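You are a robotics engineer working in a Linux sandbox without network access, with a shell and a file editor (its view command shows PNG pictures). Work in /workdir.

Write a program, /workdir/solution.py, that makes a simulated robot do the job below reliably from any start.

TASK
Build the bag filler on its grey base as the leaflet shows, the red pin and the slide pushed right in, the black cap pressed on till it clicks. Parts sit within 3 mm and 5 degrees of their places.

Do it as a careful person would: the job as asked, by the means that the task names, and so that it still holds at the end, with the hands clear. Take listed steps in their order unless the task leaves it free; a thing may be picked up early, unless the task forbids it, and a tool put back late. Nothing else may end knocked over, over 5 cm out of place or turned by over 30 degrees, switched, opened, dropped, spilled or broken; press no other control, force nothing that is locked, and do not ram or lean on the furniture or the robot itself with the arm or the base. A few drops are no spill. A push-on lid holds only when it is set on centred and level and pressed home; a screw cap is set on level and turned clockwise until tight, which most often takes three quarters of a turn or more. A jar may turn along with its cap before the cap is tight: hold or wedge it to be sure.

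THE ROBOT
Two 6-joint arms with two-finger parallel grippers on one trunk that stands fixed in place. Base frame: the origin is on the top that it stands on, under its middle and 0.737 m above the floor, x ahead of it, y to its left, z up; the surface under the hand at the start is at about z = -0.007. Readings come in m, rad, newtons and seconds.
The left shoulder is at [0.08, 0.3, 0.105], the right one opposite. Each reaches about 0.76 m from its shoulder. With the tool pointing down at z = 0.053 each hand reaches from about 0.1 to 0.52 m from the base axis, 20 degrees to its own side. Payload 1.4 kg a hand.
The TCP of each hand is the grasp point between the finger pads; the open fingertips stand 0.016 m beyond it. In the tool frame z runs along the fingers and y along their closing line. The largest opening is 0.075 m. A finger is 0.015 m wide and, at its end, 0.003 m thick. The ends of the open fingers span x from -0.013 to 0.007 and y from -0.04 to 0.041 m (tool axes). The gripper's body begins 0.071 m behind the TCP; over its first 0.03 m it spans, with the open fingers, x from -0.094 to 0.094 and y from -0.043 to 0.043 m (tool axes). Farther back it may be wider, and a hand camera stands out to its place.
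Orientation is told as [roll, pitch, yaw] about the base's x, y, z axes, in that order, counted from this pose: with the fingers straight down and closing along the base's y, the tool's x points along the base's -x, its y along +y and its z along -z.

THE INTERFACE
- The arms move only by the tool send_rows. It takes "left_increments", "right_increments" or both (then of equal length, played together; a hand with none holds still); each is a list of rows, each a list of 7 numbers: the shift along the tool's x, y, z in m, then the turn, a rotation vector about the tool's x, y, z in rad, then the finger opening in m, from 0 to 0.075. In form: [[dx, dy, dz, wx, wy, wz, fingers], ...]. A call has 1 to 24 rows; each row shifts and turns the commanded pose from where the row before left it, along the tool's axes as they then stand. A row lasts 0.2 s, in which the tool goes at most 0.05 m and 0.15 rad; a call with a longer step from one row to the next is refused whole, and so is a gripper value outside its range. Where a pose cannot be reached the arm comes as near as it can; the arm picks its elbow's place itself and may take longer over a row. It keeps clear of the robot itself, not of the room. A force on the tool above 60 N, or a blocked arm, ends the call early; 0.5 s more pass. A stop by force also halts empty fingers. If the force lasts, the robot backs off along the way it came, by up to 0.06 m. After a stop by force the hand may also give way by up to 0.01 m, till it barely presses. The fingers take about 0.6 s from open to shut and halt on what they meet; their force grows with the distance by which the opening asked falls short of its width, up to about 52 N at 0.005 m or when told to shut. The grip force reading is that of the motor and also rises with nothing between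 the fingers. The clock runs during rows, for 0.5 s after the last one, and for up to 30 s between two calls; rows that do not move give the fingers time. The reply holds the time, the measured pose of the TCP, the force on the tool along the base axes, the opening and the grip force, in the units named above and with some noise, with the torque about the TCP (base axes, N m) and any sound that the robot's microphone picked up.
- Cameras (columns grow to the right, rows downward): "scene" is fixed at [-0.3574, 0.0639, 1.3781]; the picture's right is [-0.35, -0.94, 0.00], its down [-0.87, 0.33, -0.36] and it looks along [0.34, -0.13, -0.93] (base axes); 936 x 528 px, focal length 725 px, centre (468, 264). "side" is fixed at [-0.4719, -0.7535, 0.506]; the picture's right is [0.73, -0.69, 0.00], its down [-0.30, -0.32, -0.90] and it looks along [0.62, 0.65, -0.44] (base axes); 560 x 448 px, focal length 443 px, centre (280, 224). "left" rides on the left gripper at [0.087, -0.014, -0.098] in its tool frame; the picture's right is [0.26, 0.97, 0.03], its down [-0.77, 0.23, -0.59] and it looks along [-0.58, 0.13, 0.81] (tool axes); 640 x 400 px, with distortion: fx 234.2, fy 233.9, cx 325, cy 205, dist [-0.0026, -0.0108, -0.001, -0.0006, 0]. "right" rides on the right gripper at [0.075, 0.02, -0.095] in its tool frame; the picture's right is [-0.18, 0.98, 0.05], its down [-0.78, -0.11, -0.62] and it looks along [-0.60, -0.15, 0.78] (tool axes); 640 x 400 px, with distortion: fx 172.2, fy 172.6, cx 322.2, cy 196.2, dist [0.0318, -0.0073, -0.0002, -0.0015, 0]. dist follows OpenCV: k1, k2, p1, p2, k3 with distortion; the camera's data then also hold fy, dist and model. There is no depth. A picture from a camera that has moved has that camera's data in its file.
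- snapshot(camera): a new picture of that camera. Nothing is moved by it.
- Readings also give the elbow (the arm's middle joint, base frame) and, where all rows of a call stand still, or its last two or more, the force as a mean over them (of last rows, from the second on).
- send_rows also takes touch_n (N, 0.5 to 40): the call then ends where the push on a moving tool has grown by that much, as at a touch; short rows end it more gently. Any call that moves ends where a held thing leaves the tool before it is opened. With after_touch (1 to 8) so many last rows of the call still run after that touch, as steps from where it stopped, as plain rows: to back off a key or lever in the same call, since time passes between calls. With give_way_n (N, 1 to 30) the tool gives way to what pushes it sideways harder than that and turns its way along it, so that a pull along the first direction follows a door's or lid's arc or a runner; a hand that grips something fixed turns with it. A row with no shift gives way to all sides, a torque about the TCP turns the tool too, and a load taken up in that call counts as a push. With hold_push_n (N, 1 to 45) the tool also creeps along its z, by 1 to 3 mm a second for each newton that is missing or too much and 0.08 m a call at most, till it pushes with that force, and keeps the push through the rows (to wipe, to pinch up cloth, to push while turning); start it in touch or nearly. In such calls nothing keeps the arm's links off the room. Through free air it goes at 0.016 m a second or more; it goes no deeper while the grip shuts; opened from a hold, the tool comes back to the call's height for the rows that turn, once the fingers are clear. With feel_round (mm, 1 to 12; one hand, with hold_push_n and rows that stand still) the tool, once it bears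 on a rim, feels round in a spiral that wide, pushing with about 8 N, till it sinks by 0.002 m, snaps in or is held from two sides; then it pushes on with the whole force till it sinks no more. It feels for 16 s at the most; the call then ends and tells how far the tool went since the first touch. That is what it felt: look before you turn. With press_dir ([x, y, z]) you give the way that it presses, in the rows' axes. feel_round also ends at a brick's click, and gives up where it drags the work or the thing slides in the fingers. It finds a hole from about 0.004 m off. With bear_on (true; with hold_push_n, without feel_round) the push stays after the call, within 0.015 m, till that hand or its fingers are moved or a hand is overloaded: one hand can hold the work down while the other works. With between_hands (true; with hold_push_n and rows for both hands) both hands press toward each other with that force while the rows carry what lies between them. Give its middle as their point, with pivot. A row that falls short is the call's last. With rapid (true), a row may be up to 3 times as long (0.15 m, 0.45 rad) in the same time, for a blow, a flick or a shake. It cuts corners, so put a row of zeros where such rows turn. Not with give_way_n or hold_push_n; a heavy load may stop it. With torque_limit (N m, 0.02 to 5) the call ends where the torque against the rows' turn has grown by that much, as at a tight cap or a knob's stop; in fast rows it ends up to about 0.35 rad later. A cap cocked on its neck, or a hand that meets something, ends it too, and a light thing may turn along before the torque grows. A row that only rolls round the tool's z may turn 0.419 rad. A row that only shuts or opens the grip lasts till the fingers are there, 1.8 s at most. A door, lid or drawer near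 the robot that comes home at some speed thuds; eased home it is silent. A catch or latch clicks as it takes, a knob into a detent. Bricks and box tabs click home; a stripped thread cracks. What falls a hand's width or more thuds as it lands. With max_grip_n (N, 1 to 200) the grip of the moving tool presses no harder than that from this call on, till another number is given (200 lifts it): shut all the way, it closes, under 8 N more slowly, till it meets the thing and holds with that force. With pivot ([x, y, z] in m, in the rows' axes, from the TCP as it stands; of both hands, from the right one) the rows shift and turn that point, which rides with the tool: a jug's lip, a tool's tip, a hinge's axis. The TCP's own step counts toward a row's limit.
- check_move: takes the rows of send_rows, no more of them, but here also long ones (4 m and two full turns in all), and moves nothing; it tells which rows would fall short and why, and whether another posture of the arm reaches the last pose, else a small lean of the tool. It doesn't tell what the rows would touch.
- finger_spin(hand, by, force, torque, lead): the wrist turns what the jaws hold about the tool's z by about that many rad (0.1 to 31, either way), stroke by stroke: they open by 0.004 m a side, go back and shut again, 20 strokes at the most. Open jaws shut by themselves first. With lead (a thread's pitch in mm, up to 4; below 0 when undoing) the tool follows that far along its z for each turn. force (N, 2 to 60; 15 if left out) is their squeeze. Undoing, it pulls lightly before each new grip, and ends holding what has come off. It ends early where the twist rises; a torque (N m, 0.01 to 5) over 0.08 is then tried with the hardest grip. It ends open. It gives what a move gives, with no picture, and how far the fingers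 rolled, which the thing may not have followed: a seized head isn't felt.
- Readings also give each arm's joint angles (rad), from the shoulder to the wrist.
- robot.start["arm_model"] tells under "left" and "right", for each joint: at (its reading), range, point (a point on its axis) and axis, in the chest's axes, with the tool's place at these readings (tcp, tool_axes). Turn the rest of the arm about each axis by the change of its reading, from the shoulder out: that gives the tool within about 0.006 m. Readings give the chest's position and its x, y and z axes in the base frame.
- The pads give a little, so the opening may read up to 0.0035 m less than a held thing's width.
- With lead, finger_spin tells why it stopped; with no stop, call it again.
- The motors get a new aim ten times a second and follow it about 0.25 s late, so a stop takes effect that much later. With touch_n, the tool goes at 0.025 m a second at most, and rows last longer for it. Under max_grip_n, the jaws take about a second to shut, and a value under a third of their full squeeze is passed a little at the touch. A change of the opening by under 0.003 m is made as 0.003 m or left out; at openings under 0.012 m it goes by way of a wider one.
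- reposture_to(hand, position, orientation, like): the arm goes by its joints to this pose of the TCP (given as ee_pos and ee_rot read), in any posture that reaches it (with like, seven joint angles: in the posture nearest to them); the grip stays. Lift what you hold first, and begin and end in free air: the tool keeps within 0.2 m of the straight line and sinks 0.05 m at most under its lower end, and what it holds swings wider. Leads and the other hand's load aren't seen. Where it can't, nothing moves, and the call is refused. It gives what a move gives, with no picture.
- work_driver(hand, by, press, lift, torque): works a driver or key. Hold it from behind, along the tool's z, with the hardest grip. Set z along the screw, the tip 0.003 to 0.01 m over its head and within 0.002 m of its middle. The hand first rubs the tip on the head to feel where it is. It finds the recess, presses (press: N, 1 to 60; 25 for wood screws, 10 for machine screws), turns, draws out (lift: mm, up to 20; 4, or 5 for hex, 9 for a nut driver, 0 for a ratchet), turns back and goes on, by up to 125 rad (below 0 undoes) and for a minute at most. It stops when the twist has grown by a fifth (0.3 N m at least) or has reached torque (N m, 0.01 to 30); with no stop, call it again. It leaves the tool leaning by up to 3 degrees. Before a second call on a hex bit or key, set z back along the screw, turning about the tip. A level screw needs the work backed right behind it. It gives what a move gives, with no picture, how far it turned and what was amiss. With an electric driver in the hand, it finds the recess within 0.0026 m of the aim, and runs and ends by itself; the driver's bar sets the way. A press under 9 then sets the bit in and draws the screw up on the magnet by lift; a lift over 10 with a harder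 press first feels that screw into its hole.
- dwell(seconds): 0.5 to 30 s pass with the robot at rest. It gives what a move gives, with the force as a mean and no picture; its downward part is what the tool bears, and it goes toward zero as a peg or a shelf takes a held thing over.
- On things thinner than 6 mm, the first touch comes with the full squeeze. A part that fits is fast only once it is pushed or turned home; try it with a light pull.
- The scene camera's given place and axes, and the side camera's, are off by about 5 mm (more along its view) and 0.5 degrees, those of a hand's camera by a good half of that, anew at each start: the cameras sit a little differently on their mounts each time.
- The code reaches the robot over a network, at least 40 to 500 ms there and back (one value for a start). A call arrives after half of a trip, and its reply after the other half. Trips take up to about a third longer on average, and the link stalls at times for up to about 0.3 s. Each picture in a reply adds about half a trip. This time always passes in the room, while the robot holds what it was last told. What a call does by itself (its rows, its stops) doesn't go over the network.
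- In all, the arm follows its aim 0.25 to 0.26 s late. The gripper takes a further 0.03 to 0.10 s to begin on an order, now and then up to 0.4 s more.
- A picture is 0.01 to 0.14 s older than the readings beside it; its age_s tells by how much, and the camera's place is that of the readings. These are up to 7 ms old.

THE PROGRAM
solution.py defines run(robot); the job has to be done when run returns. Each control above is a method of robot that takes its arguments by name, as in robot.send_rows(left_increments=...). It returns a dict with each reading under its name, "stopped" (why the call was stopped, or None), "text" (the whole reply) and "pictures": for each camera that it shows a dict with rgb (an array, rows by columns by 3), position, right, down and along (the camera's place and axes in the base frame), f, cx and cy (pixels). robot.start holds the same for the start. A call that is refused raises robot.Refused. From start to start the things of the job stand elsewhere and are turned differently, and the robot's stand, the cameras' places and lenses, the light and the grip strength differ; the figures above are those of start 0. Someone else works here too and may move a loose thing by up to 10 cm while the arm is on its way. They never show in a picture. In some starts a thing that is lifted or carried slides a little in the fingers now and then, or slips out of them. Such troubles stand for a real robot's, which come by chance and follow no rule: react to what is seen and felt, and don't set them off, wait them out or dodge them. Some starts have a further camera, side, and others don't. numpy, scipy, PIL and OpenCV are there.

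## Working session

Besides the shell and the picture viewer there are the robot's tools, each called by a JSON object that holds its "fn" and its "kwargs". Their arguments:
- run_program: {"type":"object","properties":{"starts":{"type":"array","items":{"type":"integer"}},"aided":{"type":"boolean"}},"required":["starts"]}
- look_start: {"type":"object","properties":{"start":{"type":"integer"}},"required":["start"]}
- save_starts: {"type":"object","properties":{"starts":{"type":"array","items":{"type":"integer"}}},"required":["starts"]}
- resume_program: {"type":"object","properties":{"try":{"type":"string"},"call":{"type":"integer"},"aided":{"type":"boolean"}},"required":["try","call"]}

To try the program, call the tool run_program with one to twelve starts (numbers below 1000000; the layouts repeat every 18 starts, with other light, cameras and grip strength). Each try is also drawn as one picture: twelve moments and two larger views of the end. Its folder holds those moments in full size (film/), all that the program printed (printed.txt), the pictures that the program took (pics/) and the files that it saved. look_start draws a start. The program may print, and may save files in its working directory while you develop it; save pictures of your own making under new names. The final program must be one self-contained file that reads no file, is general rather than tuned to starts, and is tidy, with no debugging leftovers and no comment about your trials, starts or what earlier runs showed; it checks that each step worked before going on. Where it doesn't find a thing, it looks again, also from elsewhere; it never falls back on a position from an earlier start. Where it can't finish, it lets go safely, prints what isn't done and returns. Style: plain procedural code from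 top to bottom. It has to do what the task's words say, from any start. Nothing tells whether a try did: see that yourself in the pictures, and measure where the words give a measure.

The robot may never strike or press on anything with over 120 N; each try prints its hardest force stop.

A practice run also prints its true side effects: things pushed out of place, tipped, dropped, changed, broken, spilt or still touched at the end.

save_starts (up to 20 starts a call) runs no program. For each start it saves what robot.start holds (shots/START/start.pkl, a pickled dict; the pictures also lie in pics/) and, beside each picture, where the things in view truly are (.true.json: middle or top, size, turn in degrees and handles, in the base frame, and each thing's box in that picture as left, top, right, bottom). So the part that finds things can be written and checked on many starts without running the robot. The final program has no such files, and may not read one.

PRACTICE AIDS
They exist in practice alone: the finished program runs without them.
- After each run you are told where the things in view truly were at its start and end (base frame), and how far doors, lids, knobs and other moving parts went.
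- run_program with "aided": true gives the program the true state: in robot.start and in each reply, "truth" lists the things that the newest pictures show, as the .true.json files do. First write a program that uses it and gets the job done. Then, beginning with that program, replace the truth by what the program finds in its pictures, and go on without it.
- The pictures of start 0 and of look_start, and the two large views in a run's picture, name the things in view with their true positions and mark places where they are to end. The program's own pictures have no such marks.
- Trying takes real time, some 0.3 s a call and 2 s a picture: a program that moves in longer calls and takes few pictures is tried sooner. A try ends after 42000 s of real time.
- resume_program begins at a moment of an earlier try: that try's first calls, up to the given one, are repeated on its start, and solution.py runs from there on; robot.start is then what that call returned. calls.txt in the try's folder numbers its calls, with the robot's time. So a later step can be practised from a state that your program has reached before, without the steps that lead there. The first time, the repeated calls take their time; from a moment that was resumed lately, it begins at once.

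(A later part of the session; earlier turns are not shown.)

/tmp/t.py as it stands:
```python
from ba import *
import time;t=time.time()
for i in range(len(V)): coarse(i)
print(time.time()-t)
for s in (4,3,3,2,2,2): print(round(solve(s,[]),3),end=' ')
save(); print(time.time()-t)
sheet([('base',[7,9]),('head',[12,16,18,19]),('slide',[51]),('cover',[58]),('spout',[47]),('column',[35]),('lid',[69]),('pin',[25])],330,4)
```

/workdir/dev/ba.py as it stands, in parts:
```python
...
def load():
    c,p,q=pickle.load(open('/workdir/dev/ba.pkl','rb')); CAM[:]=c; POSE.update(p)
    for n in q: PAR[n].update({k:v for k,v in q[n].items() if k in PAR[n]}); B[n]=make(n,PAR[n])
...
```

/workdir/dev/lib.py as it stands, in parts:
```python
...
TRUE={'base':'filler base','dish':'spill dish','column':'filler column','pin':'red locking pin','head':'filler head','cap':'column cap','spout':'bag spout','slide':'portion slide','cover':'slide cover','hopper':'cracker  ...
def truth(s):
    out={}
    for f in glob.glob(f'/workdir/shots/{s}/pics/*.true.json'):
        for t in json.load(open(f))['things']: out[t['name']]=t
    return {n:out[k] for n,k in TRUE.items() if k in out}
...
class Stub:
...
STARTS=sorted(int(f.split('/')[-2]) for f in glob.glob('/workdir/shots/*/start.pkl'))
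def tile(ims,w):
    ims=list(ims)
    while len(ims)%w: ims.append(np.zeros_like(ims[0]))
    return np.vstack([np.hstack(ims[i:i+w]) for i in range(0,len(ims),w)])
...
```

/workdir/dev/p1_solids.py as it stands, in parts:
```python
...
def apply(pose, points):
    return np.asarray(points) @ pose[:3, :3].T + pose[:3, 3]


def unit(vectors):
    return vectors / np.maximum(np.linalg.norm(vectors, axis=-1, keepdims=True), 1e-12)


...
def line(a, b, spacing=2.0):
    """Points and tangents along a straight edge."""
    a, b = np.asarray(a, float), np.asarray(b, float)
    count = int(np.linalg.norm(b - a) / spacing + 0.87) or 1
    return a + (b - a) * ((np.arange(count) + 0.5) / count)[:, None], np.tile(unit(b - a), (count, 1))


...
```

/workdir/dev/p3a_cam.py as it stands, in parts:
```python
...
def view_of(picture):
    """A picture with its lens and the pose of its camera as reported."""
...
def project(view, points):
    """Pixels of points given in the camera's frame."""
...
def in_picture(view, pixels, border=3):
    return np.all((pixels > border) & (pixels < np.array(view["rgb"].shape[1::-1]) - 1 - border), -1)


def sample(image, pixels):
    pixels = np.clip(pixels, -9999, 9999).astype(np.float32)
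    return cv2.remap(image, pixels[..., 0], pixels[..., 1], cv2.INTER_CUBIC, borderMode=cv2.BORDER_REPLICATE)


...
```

```bash
cd /workdir; cat dev/t.py; cat dev/fake0.py; cat dev/views0.py; cat dev/sheet.py; cat shots/0/pics/*scene.true.json | head -c 3000
```

```text
from lib import *
w=new_world(Stub(1)); T=truth(1); rng=np.random.default_rng(0)
for h in HANDS:
    v=view_of(w['robot'].start['pictures'][h]); v['camera']=h+' camera'; print(h,fit_fingers(w,v,h),between(w['mount'][h],w['value'][h+' camera'])*U)
for n,t in T.items():
    d=spread(6,6,.3,.2,.2,3); believe(w,n,'table',nudged(shift(0,0,0.009)@true_pose(n,t),rng.normal(0,1,6)*d*[1,1,0,0,0,1]),d)
V=[v for v in pickle.load(open('/workdir/runs/007_start1/views.pkl','rb')) if v['name']!='grip']
N={k:n for n,k in TRUE.items()}; out={}; t0=time.time()
for i,x in enumerate(V):
    v=view_of(x['pic']); v['camera']='left camera'; note_hand(w,'left',v['pose']@inv(w['mount']['left'])); note_hand(w,'right',read_pose(x['r'],'right'))
    n=N[x['name']]; m,f=fit(w,v,shapes_of([n])); w.update(f); out.setdefault(n,[]).append(round(float(m),2))
    if i in(0,1,3,11,30,69): print(i,np.degrees(w['value']['left error']),between(w['mount']['left'],w['value']['left camera'])*U,w['value']['table'][2,3]*1e3)
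print((time.time()-t0)/len(V))
for n in out: print(n,out[n],(between(true_pose(n,T[n]),where(w,n))*U)[[0,1,2,5]])
import pickle,sys,numpy as np
from scipy.spatial.transform import Rotation as Rot
ns={}; exec(open('/workdir/solution.py').read(),ns)
class F:
    def __init__(s,n):
        s.start=pickle.load(open(f'/workdir/shots/{n}/start.pkl','rb')); s.r=dict(s.start); s.n=0
    def send_rows(s,**kw):
        s.r=dict(s.r)
        for h in ('left','right'):
            if h+'_increments' not in kw: continue
            p,R=ns['pose'](s.r,h)
            for row in kw[h+'_increments']:
                assert np.linalg.norm(row[:3])<=0.05 and np.linalg.norm(row[3:6])<=0.15
                p=p+R@row[:3]; R=R@Rot.from_rotvec(row[3:6]).as_matrix()
            a=ns['ik'](h,p,R); k=ns['SIDE'][h]
            s.r[h+'_ee_pos']=p; s.r[h+'_ee_rot']=Rot.from_matrix(R@ns['R0']).as_euler('xyz')
            s.r[h+'_joint angles']=[-k*a[0],a[1],0,a[2]+np.pi/2,a[3],k*a[4]+np.pi/2,-k*a[5]]
        return s.r
    def snapshot(s,camera): s.n+=1; return s.start
f=F(int(sys.argv[1]))
import os; os.chdir('/tmp'); ns['run'](f); print('pics',f.n)
def links(h,a):
    R=rz(a[0]); p=np.array([0.06,0.3*SIDE[h],0.105])+R@[0.02,0,0]; out=[p]
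    R=R@ry(a[1]); p=p+R@[0,0,0.264]; out.append(p)
    R=R@ry(a[2]); p=p+R@[0.245,0,0.06]; out.append(p)
    R=R@ry(a[3]); p=p+R@[0.074,0,0]; out.append(p)
    return out
GR=np.array([[0,y,0.01,0.012] for y in(-.038,.038)]+[[-.01,y,-.03,0.02] for y in(-.04,.04)]+[[-.03,y,-.07,0.03] for y in(-.045,0,.045)]+[[-.044,0,-.11,.05],[.085,0,-.1,.03],[.04,0,-.11,.025],[-.08,0,-.09,.03]])
def spheres(h,a):
    L=links(h,a); p,R=fk(h,a)
    S=[np.c_[p+GR[:,:3]@R.T,GR[:,3]]]
    for i,rad in ((0,.05),(1,.05),(2,.05)):
        t=np.linspace(0.25 if i==0 else 0,1,5)[:,None]; S.append(np.c_[L[i]*(1-t)+L[i+1]*t,np.full(5,rad)])
    return np.vstack(S)
def clear(h,a,things,other):
    S=spheres(h,a); d=(S[:,2]-S[:,3]).min()-things[0]['foot_top_z'][0]
    for t in things:
        sz=np.array(t['size'])/2
        if t['tilt']>45: sz=np.array([sz[2],sz[2],0.02])
        q=np.abs((S[:,:3]-t['centre'])@rz(np.radians(t['yaw'])))-sz
        e=np.linalg.norm(np.maximum(q,0),axis=1)
        if 'leaflet' in t['name']: e=np.maximum(e,((S[:,:3]-t['centre'])@rz(np.radians(t['yaw']))-[0,-0.0965,-0.1325])@[0,-0.906,0.423])
        d=min(d,(e-S[:,3]).min())
    d=min(d,(np.hypot(S[:,0]+0.02,S[:,1])-0.06-S[:,3]).min(),(np.hypot(S[:11,0]-0.06,np.abs(S[:11,1])-.3)-0.07-S[:11,3]).min(),0.72-(S[:,0]+S[:,3]).max(),0.8-(S[:,1]+S[:,3]).max())
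    return min(d,(np.linalg.norm(S[:,None,:3]-other[:,:3],axis=2)-S[:,3:]-other[:,3]).min())
def mount(r,h):
    p,R=pose(r,h); c=r['pictures'][h]
    return R.T@(c['position']-p),R.T@np.array([c['right'],c['down'],c['along']]).T
def aim(h,mnt,target,u,d,ang,spin):
    v=mnt[1]@[0,-np.sin(ang),np.cos(ang)]
    R=(Rot.from_rotvec(-u*spin)*Rot.align_vectors([-u],[v])[0]).as_matrix()
    return ik(h,target+u*d-R@mnt[0],R)
def gojoint(robot,r,h,path,g=0.075):
    p,R=pose(r,h); a=joints(r,h); rows=[]
    for b in path:
        n=int(np.abs(b-a).max()/0.004)+2
        for i in range(1,n+1):
            p1,R1=fk(h,a+(b-a)*i/n)
            if i==n or np.linalg.norm(p1-p)>0.04 or Rot.from_matrix(R.T@R1).magnitude()>0.125:
                rows+=rows_to(p,R,p1,R1,g,0.049,0.148); p,R=p1,R1
        a=b
    for i in range(0,len(rows),24):
        r=robot.send_rows(**{h+'_increments':rows[i:i+24]})
        if r['stopped'] or 'out of reach' in r['text']: print('!!',r['stopped'],[l for l in r['text'].split('\n') if 'reach' in l])
    return r
def route(h,a,b,things,other,rng):
    def ok(a,b): return all(clear(h,a+(b-a)*t,things,other)>0.008 for t in np.linspace(0,1,int(np.abs(b-a).max()/0.05)+2)[1:])
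    if ok(a,b): return [b]
    for k in range(150):
        m=np.clip((a+b)/2+rng.normal(0,0.1+k*0.003,6)+[0,-.3,-.1,0,0,0],LOW,HIGH); m[1]=max(m[1],-0.6)
        if ok(a,m) and ok(m,b): return [m,b]
import cv2,numpy as np,pickle,json,sys
def proj(p,X):
    X=(X-p['position'])@np.array([p['right'],p['down'],p['along']]).T
    K=np.array([[p['f'],0,p['cx']],[0,p.get('fy',p['f']),p['cy']],[0,0,1]])
    return cv2.projectPoints(X.reshape(-1,3),np.zeros(3),np.zeros(3),K,p.get('dist',np.zeros(5)))[0].reshape(*X.shape[:-1],2).astype('f4')
def virt(p,c,size,n,gamma=0.7,up=(0,0,1)):
    z=c-p['position']; z/=np.linalg.norm(z); x=np.cross(z,up); x/=np.linalg.norm(x); y=np.cross(z,x)
    a,b=np.meshgrid(np.linspace(-size/2,size/2,n),np.linspace(-size/2,size/2,n))
    uv=proj(p,c+a[...,None]*x+b[...,None]*y)
    im=cv2.remap(p['rgb'][...,::-1].copy(),uv[...,0],uv[...,1],cv2.INTER_CUBIC)
    return np.clip((im/255.)**gamma*255,0,255).astype('u1')
def tile(ims,w):
    ims=list(ims)
    while len(ims)%w: ims.append(np.zeros_like(ims[0]))
    return np.vstack([np.hstack(ims[i:i+w]) for i in range(0,len(ims),w)])
if __name__=='__main__':
    V=pickle.load(open('/workdir/runs/007_start1/views.pkl','rb'))
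    T={t['name']:t for t in json.load(open('/workdir/shots/1/pics/000_scene.true.json'))['things']}
    ims=[]
    for n in sys.argv[1].split(','):
      for i,v in enumerate(V):
        if n in v['name']:
            if n=='grip':
                from scipy.spatial.transform import Rotation as Rot
                R=Rot.from_euler('xyz',v['r']['right_ee_rot']).as_matrix()@np.diag([-1,1,-1]); c=np.array(v['r']['right_ee_pos'])+R@[0,0,-0.06]; s=0.27
            else: t=T[v['name']]; c=np.array(t['centre']); s=np.linalg.norm(t['size'])*1.0+0.02
            im=virt(v['pic'],c,s,int(sys.argv[2]),0.6); cv2.putText(im,str(i),(4,16),0,0.6,(0,255,255),2); ims.append(im)
    cv2.imwrite('/workdir/v/a.png',tile(ims,int(sys.argv[3])))
{"time_s": 0.0, "things": [{"name": "filler base", "centre": [0.242, -0.124, 0.023], "size": [0.17, 0.164, 0.06], "yaw": 76.0, "tilt": 0, "foot_top_z": [-0.007, 0.053], "box": [406, 186, 495, 267]}, {"name": "spill dish", "centre": [0.046, -0.147, 0.003], "size": [0.09, 0.056, 0.02], "yaw": 15.0, "tilt": 0, "foot_top_z": [-0.007, 0.013], "box": [488, 296, 518, 331]}, {"name": "filler column", "centre": [0.049, 0.138, 0.077], "size": [0.03, 0.03, 0.168], "yaw": -128.0, "tilt": 0, "foot_top_z": [-0.007, 0.161], "box": [337, 325, 363, 360]}, {"name": "red locking pin", "centre": [0.223, 0.253, 0.017], "size": [0.018, 0.018, 0.054], "yaw": -96.0, "tilt": 90, "foot_top_z": [0.008, 0.026], "box": [269, 278, 279, 305]}, {"name": "filler head", "centre": [0.339, 0.193, 0.033], "size": [0.123, 0.15, 0.064], "yaw": 24.0, "tilt": 0, "foot_top_z": [0.001, 0.065], "box": [234, 197, 311, 263]}, {"name": "bag spout", "centre": [-0.031, -0.45, 0.02], "size": [0.054, 0.054, 0.054], "yaw": -32.0, "tilt": 0, "foot_top_z": [-0.007, 0.047], "box": [639, 270, 669, 300]}, {"name":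 "portion slide", "centre": [0.215, -0.292, 0.014], "size": [0.058, 0.126, 0.042], "yaw": -145.0, "tilt": 0, "foot_top_z": [-0.007, 0.035], "box": [501, 181, 546, 242]}, {"name": "slide cover", "centre": [0.392, -0.024, 0.004], "size": [0.072, 0.06, 0.022], "yaw": 1.0, "tilt": 0, "foot_top_z": [-0.007, 0.015], "box": [363, 162, 401, 200]}, {"name": "cracker hopper", "centre": [0.276, -0.45, 0.035], "size": [0.096, 0.096, 0.084], "yaw": -26.0, "tilt": 0, "foot_top_z": [-0.007, 0.077], "box": [578, 125, 617, 174]}, {"name": "hopper lid", "centre": [0.335, -0.289, 0.007], "size": [0.098, 0.098, 0.028], "yaw": -90.0, "tilt": 0, "foot_top_z": [-0.007, 0.021], "box": [484, 144, 530, 184]}, {"name": "column cap", "centre": [0.194, 0.131, 0.008], "size": [0.028, 0.028, 0.014], "yaw": 12.0, "tilt": 0, "foot_top_z": [0.001, 0.015], "box": [330, 277, 345, 293]}, {"name": "filler parts board", "centre": [0.313, 0.173, 0.008], "size": [0.22, 0.28, 0.03], "yaw": -96.0, "tilt": 0, "foot_top_z": [-0.007, 0.023], "box": [240, 172, 368, 318]}, {"name": "filler leaflet", "centre": [0.541, -0.133, 0.126], "size": [0.42, 0.193, 0.265], "yaw": -95.0, "tilt": 0, "foot_top_z": [-0.007, 0.258], "box": [282, 0, 511, 168]}, {"name": "insulating bar", "centre": [0.206, -0.556, -0.001], "size": [0.2, 0.014, 0.012], "yaw": -3.0, "tilt": 0, "foot_top_z": [-0.007, 0.005], "box": [625, 135, 669, 218]}, {"name": "black arm grip", "centre": [0.372, -0.63, 0.001], "size": [0.07, 0.038, 0.017], "yaw": -97.0, "tilt": 0, "foot_top_z": [-0.007, 0.01], "box": [626, 92, 662, 115]}, {"name": "jaw cover", "centre": [0.187, -0.627, -0.002], "size": [0.208, 0.021, 0.011], "yaw": -6.0, "tilt": 0, "foot_top_z": [-0.007, 0.004], "box": [658, 131, 703, 218]}]}
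```

View /workdir/start0/pics/000_scene.png

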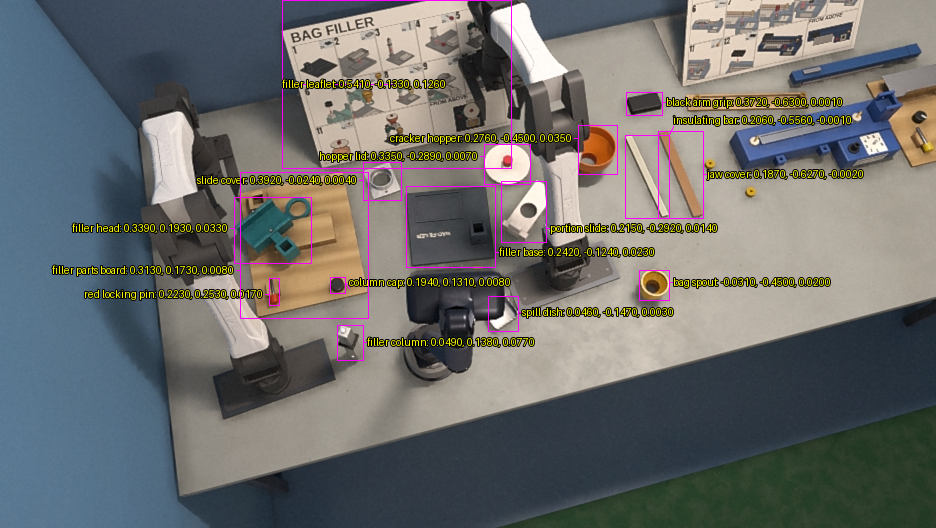

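```bash
cd /workdir/dev; cp t.py t_ekf.py; cat > t.py <<'E'
from lib import *
names=list(TRUE)
print('   ',' '.join(f'{n:>13}' for n in names))
for s in [0,1,2,3,4,5,24,7,8,9,10,11,12,13,14,15,16,17]:
    T=truth(s)
    print(f'{s%18:3d}',' '.join((f"{T[n]['centre'][0]*100:3.0f},{T[n]['centre'][1]*100:3.0f},{T[n]['yaw']:4.0f}"+('*' if T[n]['tilt'] and n!='pin' else ' ') if n in T else ' '*13) for n in names))
for s in STARTS:
    T=truth(s)
    for n in T:
        if T[n]['tilt'] and n!='pin': print(s,n,T[n]['tilt'],T[n]['yaw'],T[n]['foot_top_z'],end=' | ')
E
python3 t.py
```

```text
             base          dish        column           pin          head           cap         spout         slide         cover        hopper           lid         board       leaflet
  0  24,-12,  76    5,-15,  15    5, 14,-128   22, 25, -96   34, 19,  24   19, 13,  12   -3,-45, -32   22,-29,-145   39, -2,   1   28,-45, -26   34,-29, -90   31, 17, -96   54,-13, -95 
  1  25, 18, -81   39, 22, -98   32, 66,-163   15, 52, -85   26, 43,-120   14, 40,  10    4, 11,  58   28, -2,  12   38, -4, 176   53,-11, 123   42,  7, -93                 57, 27, -80 
  2  34,  8,-102   31,-23,  61   50, 42, 123   37, 42,-102   38, 28, 171*  20, 37,  27   17, -4,-120   16,-16,-170   46, -2,-105   46,-28,-136   35, -8,-124   46, 33,-102               
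  3  34,  5, -99   48,  8,  85   38, 19, -10   34, 40, -99   40, 30,-107   26, 39, -97   22, -7,-173   31,-23, 154   11,  6, -90   54,-26, 113   45,-12,-101   43, 31, -99               
  4  34, 33, -95   16, 26, -97   34, 74, -55   29, 66, -91   43, 53,  44    8, 60, -71   18, 40, -47   31, 11, 142   49, 36,  81   49,  1,-134   45, 13, 113                             
  5  26, -3,  82   41,-13, -85   56, 22,  73   28, 29, -96   36, 20,-105   12, 15,-169    6,-10, 149   22,-41,-178   21,-19,  38   43,-41,-154   38,-26,  29   37, 21, -96   61, -8, -96 
  6  33, 12, -88   21, -2,-177   38, 25,  68*  26, 44, -88   50, 57, 154*  26, 28, 136   16, 25,  12   37,-16, -14   46, 14,  94   48,-22, -15   44, -4, -89   36, 38, -88               
  7  29, 26, -93   45, 23, -81   42, 33,  42   19, 66,-101   36, 61,  -8*  16, 49,  -1   16, 18,  15   18, -8,-148   12,  6, -25   35,-12, -96   34,  9, -31                             
  8  27,-12,-107   42,-23,-105   45, -4,  58   32, 24,-110   35, 14,-120   15, 15, -60    8,-10, 107   12,-48,-126   19,-34,-151   34,-52,  55   38,-38, 156   39, 14,-110   60,-19, -98 
  9  24, 31, -91   19, 12, -74   31, 62,-105   17, 63, -95   29, 45,  72    7, 51, -91    8, 12, 120   17,  2, -90   38, 37,-179   40, -4,-154   37, 16,  68                 54, 39, -88 
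 10  32, 29, -96   46, 30, -88   49, 60, 106   29, 63,-106   39, 48,  71   14, 47, 160   13, 20, 104   13,  6,   9   33,  3,  51   43, -9, -71   44,  6,-174                             
 11  29, -7,  86   44, -1, -96   11, 18,  99*  24, 29, -91   48, 42,-110*   7, 17,-155   43,-31,-109   26,-37, -98   16,-20,-107   57,-30, -92   44,-19, -75   33, 22, -91   62,  2, -90 
 12  31, 11, -83   13, -1, -95   44, 44,  95   27, 44, -91   32, 38,-108   18, 19,  59   32,-11,  75   14,-17,-126   46, 11,   2   53,-22,  81   45, -9,-100   37, 36, -91               
 13  34,  6, -99   18,  0,-167   52, 19,  78   32, 37, -96   46, 50,-158*  20, 22, -77   11,  9, 155   23,-16,-170   47,  2,  65   39,-24,  92   37,-10,-100   41, 29, -96               
 14  32, 17, -99   23, -2,-124   46, 60,  94   28, 48, -94   44, 42,  46   17, 42,  -8   15,  5,  90   16,-19,  82   46, 18, -98   42,-22, -62   37, -8,-100   37, 40, -94               
 15  30,  3,-173   46,  7, -84   56, 34,-141   16, 33, -74   27, 30, -88    9, 14,  -2   34, -9,  28   33,-29,-173   16,-13,-168   58,-20,-168   47,-10, -77   28, 29, -74               
 16  33, 11,-100   16,  0,  35   38, 54,-139   32, 43, -94   39, 34,-100   17, 25, -33   28, -8,   8   28,-20,   3   47,  5, -38   50,-24, -24   44,-10, -87   41, 35, -94               
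 17  32, 23, -85   13, 15,  82   36, 39,-146   26, 56, -88   42, 60, 102*  14, 41,  69   36, -3,  23   13, -1, 140   46, 23,  15   55, -6, 164   46, 10,-106                             
2 head 20 171.0 [-0.025, 0.086] | 7 head 3 -8.0 [0.002, 0.074] | 11 column 84 99.0 [-0.014, 0.037] | 11 head 15 -110.0 [-0.029, 0.07] | 13 head 15 -158.0 [-0.024, 0.076] | 17 head 18 102.0 [-0.027, 0.091] | 20 head 20 170.0 [-0.025, 0.086] | 24 column 1 68.0 [-0.004, 0.164] | 24 head 15 154.0 [-0.025, 0.074] | 29 column 87 24.0 [-0.013, 0.025] | 29 head 15 -106.0 [-0.029, 0.07] | 47 column 87 116.0 [-0.013, 0.025] | 47 head 15 -108.0 [-0.029, 0.07] | 101 column 92 -174.0 [-0.01, 0.025] | 101 head 15 -108.0 [-0.029, 0.07] | 103 head 15 -159.0 [-0.024, 0.076] | 107 head 18 102.0 [-0.027, 0.092] | 110 head 20 170.0 [-0.025, 0.086] | 115 head 3 -8.0 [0.002, 0.074] | 119 column 87 -108.0 [-0.013, 0.025] | 119 head 15 -110.0 [-0.029, 0.07] | 
```

```bash
cd /workdir; python3 dev/sheet.py hopper,lid 300 6
```

```text
(no output)
```

View /workdir/v/a.png

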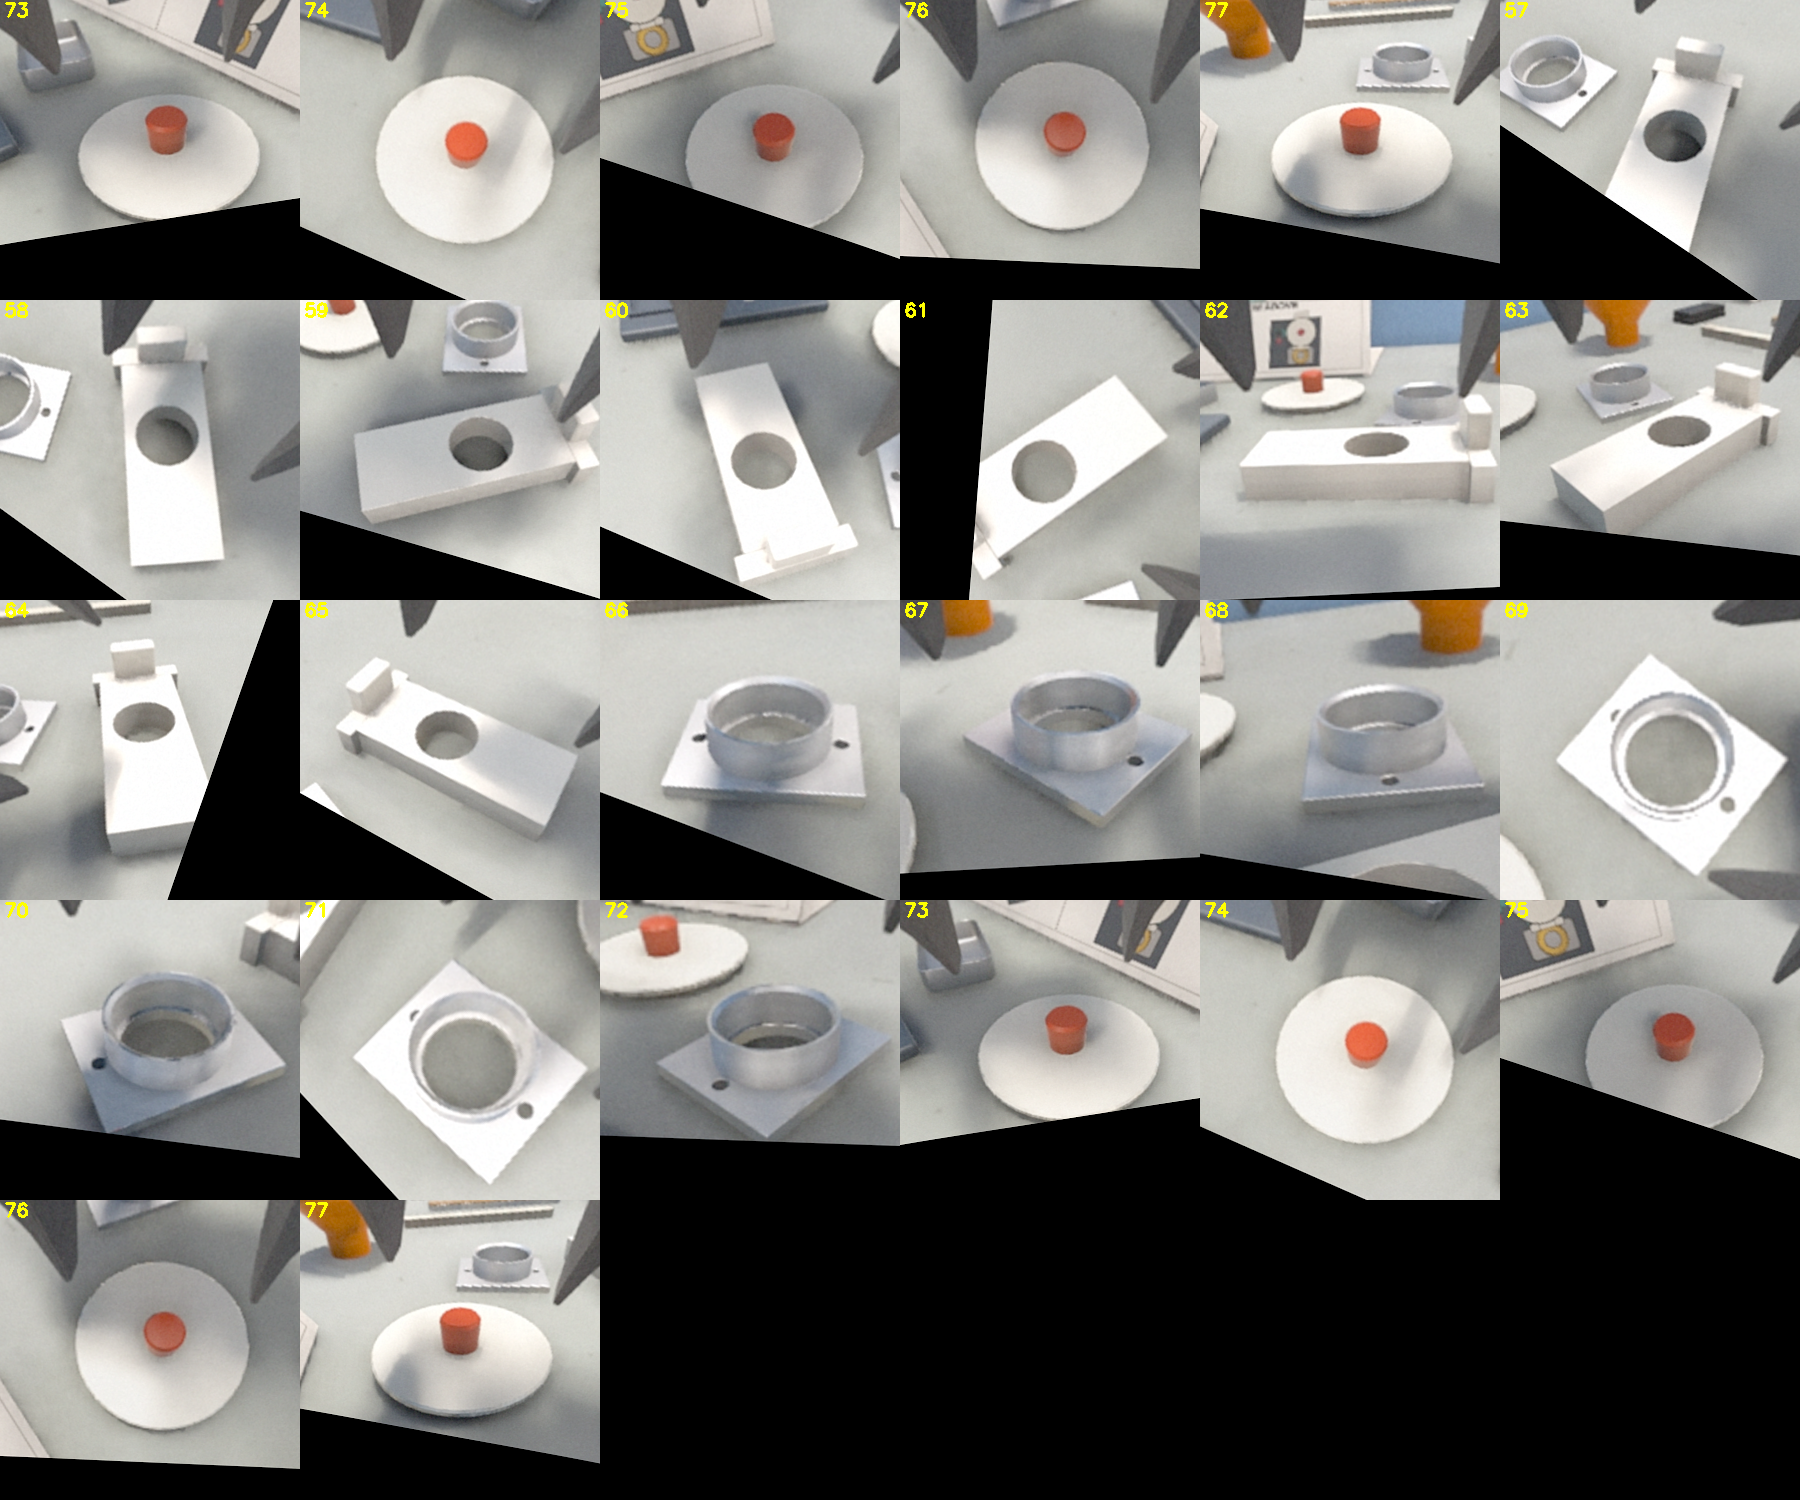

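```bash
cd /workdir/dev; cat > t.py <<'E'
from lib import *
for s in [0,1,2,3,4,5,24,7,8,9,10,11,12,13,14,15,16,17]:
    out={}
    for k in STARTS:
      if k%18==s%18:
        for f in glob.glob(f'/workdir/shots/{k}/pics/*.true.json'):
            for t in json.load(open(f))['things']:
                if t['name'] not in TRUE.values(): out[t['name']]=t
    L=sorted(out.values(),key=lambda t:-t['centre'][1])
    print(s%18,' | '.join(f"{t['name'][:9]} {t['centre'][0]*100:.0f},{t['centre'][1]*100:.0f} h{t['foot_top_z'][1]*100:.0f}" for i,t in enumerate(L) if i<2 or (t['foot_top_z'][1]>0.05 and t['centre'][1]>-0.9)))
ims=[]
for s in STARTS:
    p=Stub(s).start['pictures']
    if 'side' in p and len(ims)<3: ims.append(cv2.resize(p['side']['rgb'][...,::-1],(640,512)))
cv2.imwrite('/workdir/v/a.png',tile(ims,3))
E
python3 t.py
```

```text
0 insulatin 21,-56 h0 | jaw cover 19,-63 h0
1 insulatin 39,-22 h0 | black arm 56,-24 h1
2 insulatin 23,-37 h1 | jaw cover 22,-44 h1
3 insulatin 29,-40 h1 | black arm 44,-46 h1
4 jaw cover 36,-17 h0 | brass ter 24,-30 h1
5 insulatin 25,-51 h1 | black arm 47,-55 h1
6 insulatin 31,-33 h1 | jaw cover 30,-41 h1
7 insulatin 28,-21 h1 | black arm 45,-22 h2
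8 insulatin 21,-60 h0 | jaw cover 17,-66 h0
9 black arm 40,-20 h1 | brass ter 27,-26 h1
10 black arm 50,-25 h1 | jaw cover 27,-25 h1
11 insulatin 33,-51 h0 | black arm 54,-55 h1
12 insulatin 30,-36 h1 | jaw cover 26,-43 h0
13 insulatin 28,-38 h1 | jaw cover 25,-46 h1
14 insulatin 26,-33 h1 | jaw cover 21,-41 h0
15 black arm 56,-37 h1 | insulatin 37,-39 h1
16 insulatin 28,-32 h1 | black arm 43,-39 h1
17 insulatin 34,-21 h1 | black arm 51,-25 h1
```

View /workdir/v/a.png

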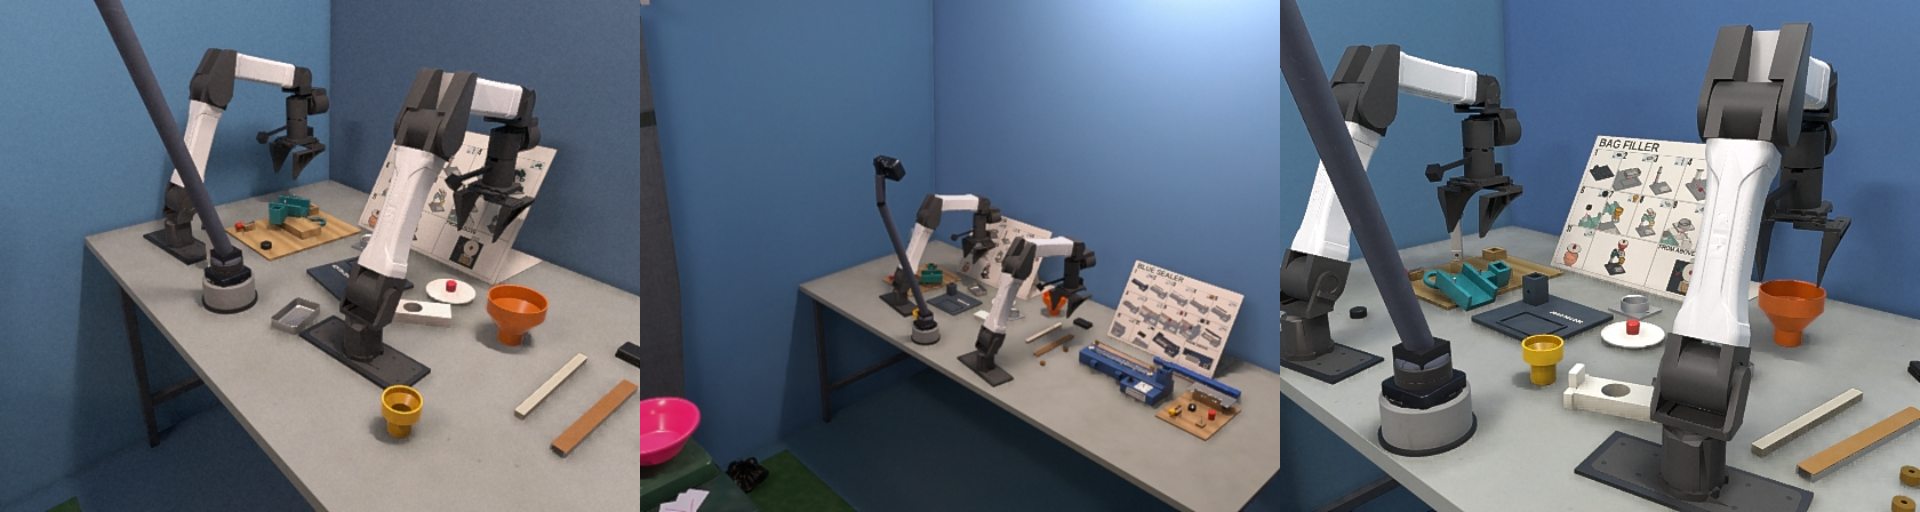

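```bash
cd /workdir/dev; cat > t.py <<'E'
from lib import *
def ray(v,uv): 
    return v['pose'][:3,3],unit(v['pose'][:3,:3]@np.r_[(np.array(uv)-v['centre'])/v['f'],1])
S=[s for s in STARTS if 'side' in Stub(s).start['pictures']][:3]
vs=[view_of(Stub(s).start['pictures']['side']) for s in S]
def onplane(v,uv,ax,c):
    e,d=ray(v,uv); return e+d*(c-e[ax])/d[ax]
def px(k,x,y): 
    h,w=vs[k]['rgb'].shape[:2]; return ((x-640*k)*w/640,y*h/512)
for k,x,y in [(0,223,250),(0,110,0),(0,230,283),(1,921,312),(1,881,203),(1,880,178),(1,888,165),(1,875,158),(1,904,175),(2,1415,340),(2,1290,50),(2,1427,400)]: print(k,x,y,onplane(vs[k],px(k,x,y),1,0)*1e3)
for k,x,y in [(0,300,333),(0,400,390),(0,430,375),(0,325,317),(2,1575,470),(2,1612,433),(2,1812,497),(2,1378,438),(2,1476,435),(0,203,302),(0,257,302)]: print(k,x,y,onplane(vs[k],px(k,x,y),2,-0.002)*1e3)
v=view_of(Stub(0).start['pictures']['scene'])
for uv in [(408,272),(503,272),(503,318),(408,318)]: print(onplane(v,uv,2,0.6)*1e3)
E
python3 t.py
```

```text
0 223 250 [-10.4    0.    93.38]
0 110 0 [-150.     -0.    514.64]
0 230 283 [-1.52  0.   18.51]
1 921 312 [ -0.28   0.   108.48]
1 881 203 [-143.97    0.    552.86]
1 880 178 [-143.58    0.    638.53]
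1 888 165 [-112.26    0.    677.54]
1 875 158 [-158.38    0.    707.53]
1 904 175 [-53.66  -0.   634.57]
2 1415 340 [ -9.42   0.   113.85]
2 1290 50 [-115.27    0.    410.21]
2 1427 400 [ 0.63  0.   37.05]
0 300 333 [   5.1  -200.05   -2.  ]
0 400 390 [  15.96 -410.92   -2.  ]
0 430 375 [  76.35 -421.28   -2.  ]
0 325 317 [  71.73 -193.49   -2.  ]
2 1575 470 [  23.46 -184.53   -2.  ]
2 1612 433 [ 104.8 -181.5   -2. ]
2 1812 497 [ 105.19 -404.56   -2.  ]
2 1378 438 [-40.41  38.18  -2.  ]
2 1476 435 [ 21.35 -51.8   -2.  ]
0 203 302 [-61.98   5.05  -2.  ]
0 257 302 [ 13.3  -66.15  -2.  ]
[-60.49  24.69 600.  ]
[-98.91 -77.13 600.  ]
[-149.96  -56.82  600.  ]
[-112.45   42.56  600.  ]
```

```bash
cd /workdir/dev; cat > t.py <<'E'
from lib import *
ims=[]
for s in [0,1,2,3,4,5,24,7,8,9,10,11,12,13,14,15,16,17]:
    v=view_of(Stub(s).start['pictures']['scene'])
    x,y=np.meshgrid(np.arange(0.95,-0.25,-0.004),np.arange(1.1,-0.7,-0.004),indexing='ij')
    uv=project(v,apply(inv(v['pose']),np.dstack([x,y,0*x-0.005])))
    im=(sample(v['rgb'],uv)*in_picture(v,uv,0)[...,None]).clip(0,255).astype('u1')[...,::-1].copy()
    for yy in (0.5,0.75,1.0): cv2.line(im,(int((1.1-yy)/.004),0),(int((1.1-yy)/.004),300),(0,255,255),1)
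    cv2.line(im,(0,50),(450,50),(0,255,255),1)
    cv2.putText(im,str(s%18),(4,16),0,0.6,(0,255,255),2); ims.append(im)
cv2.imwrite('/workdir/v/a.png',tile(ims,4))
E
python3 t.py
```

```text
(no output)
```

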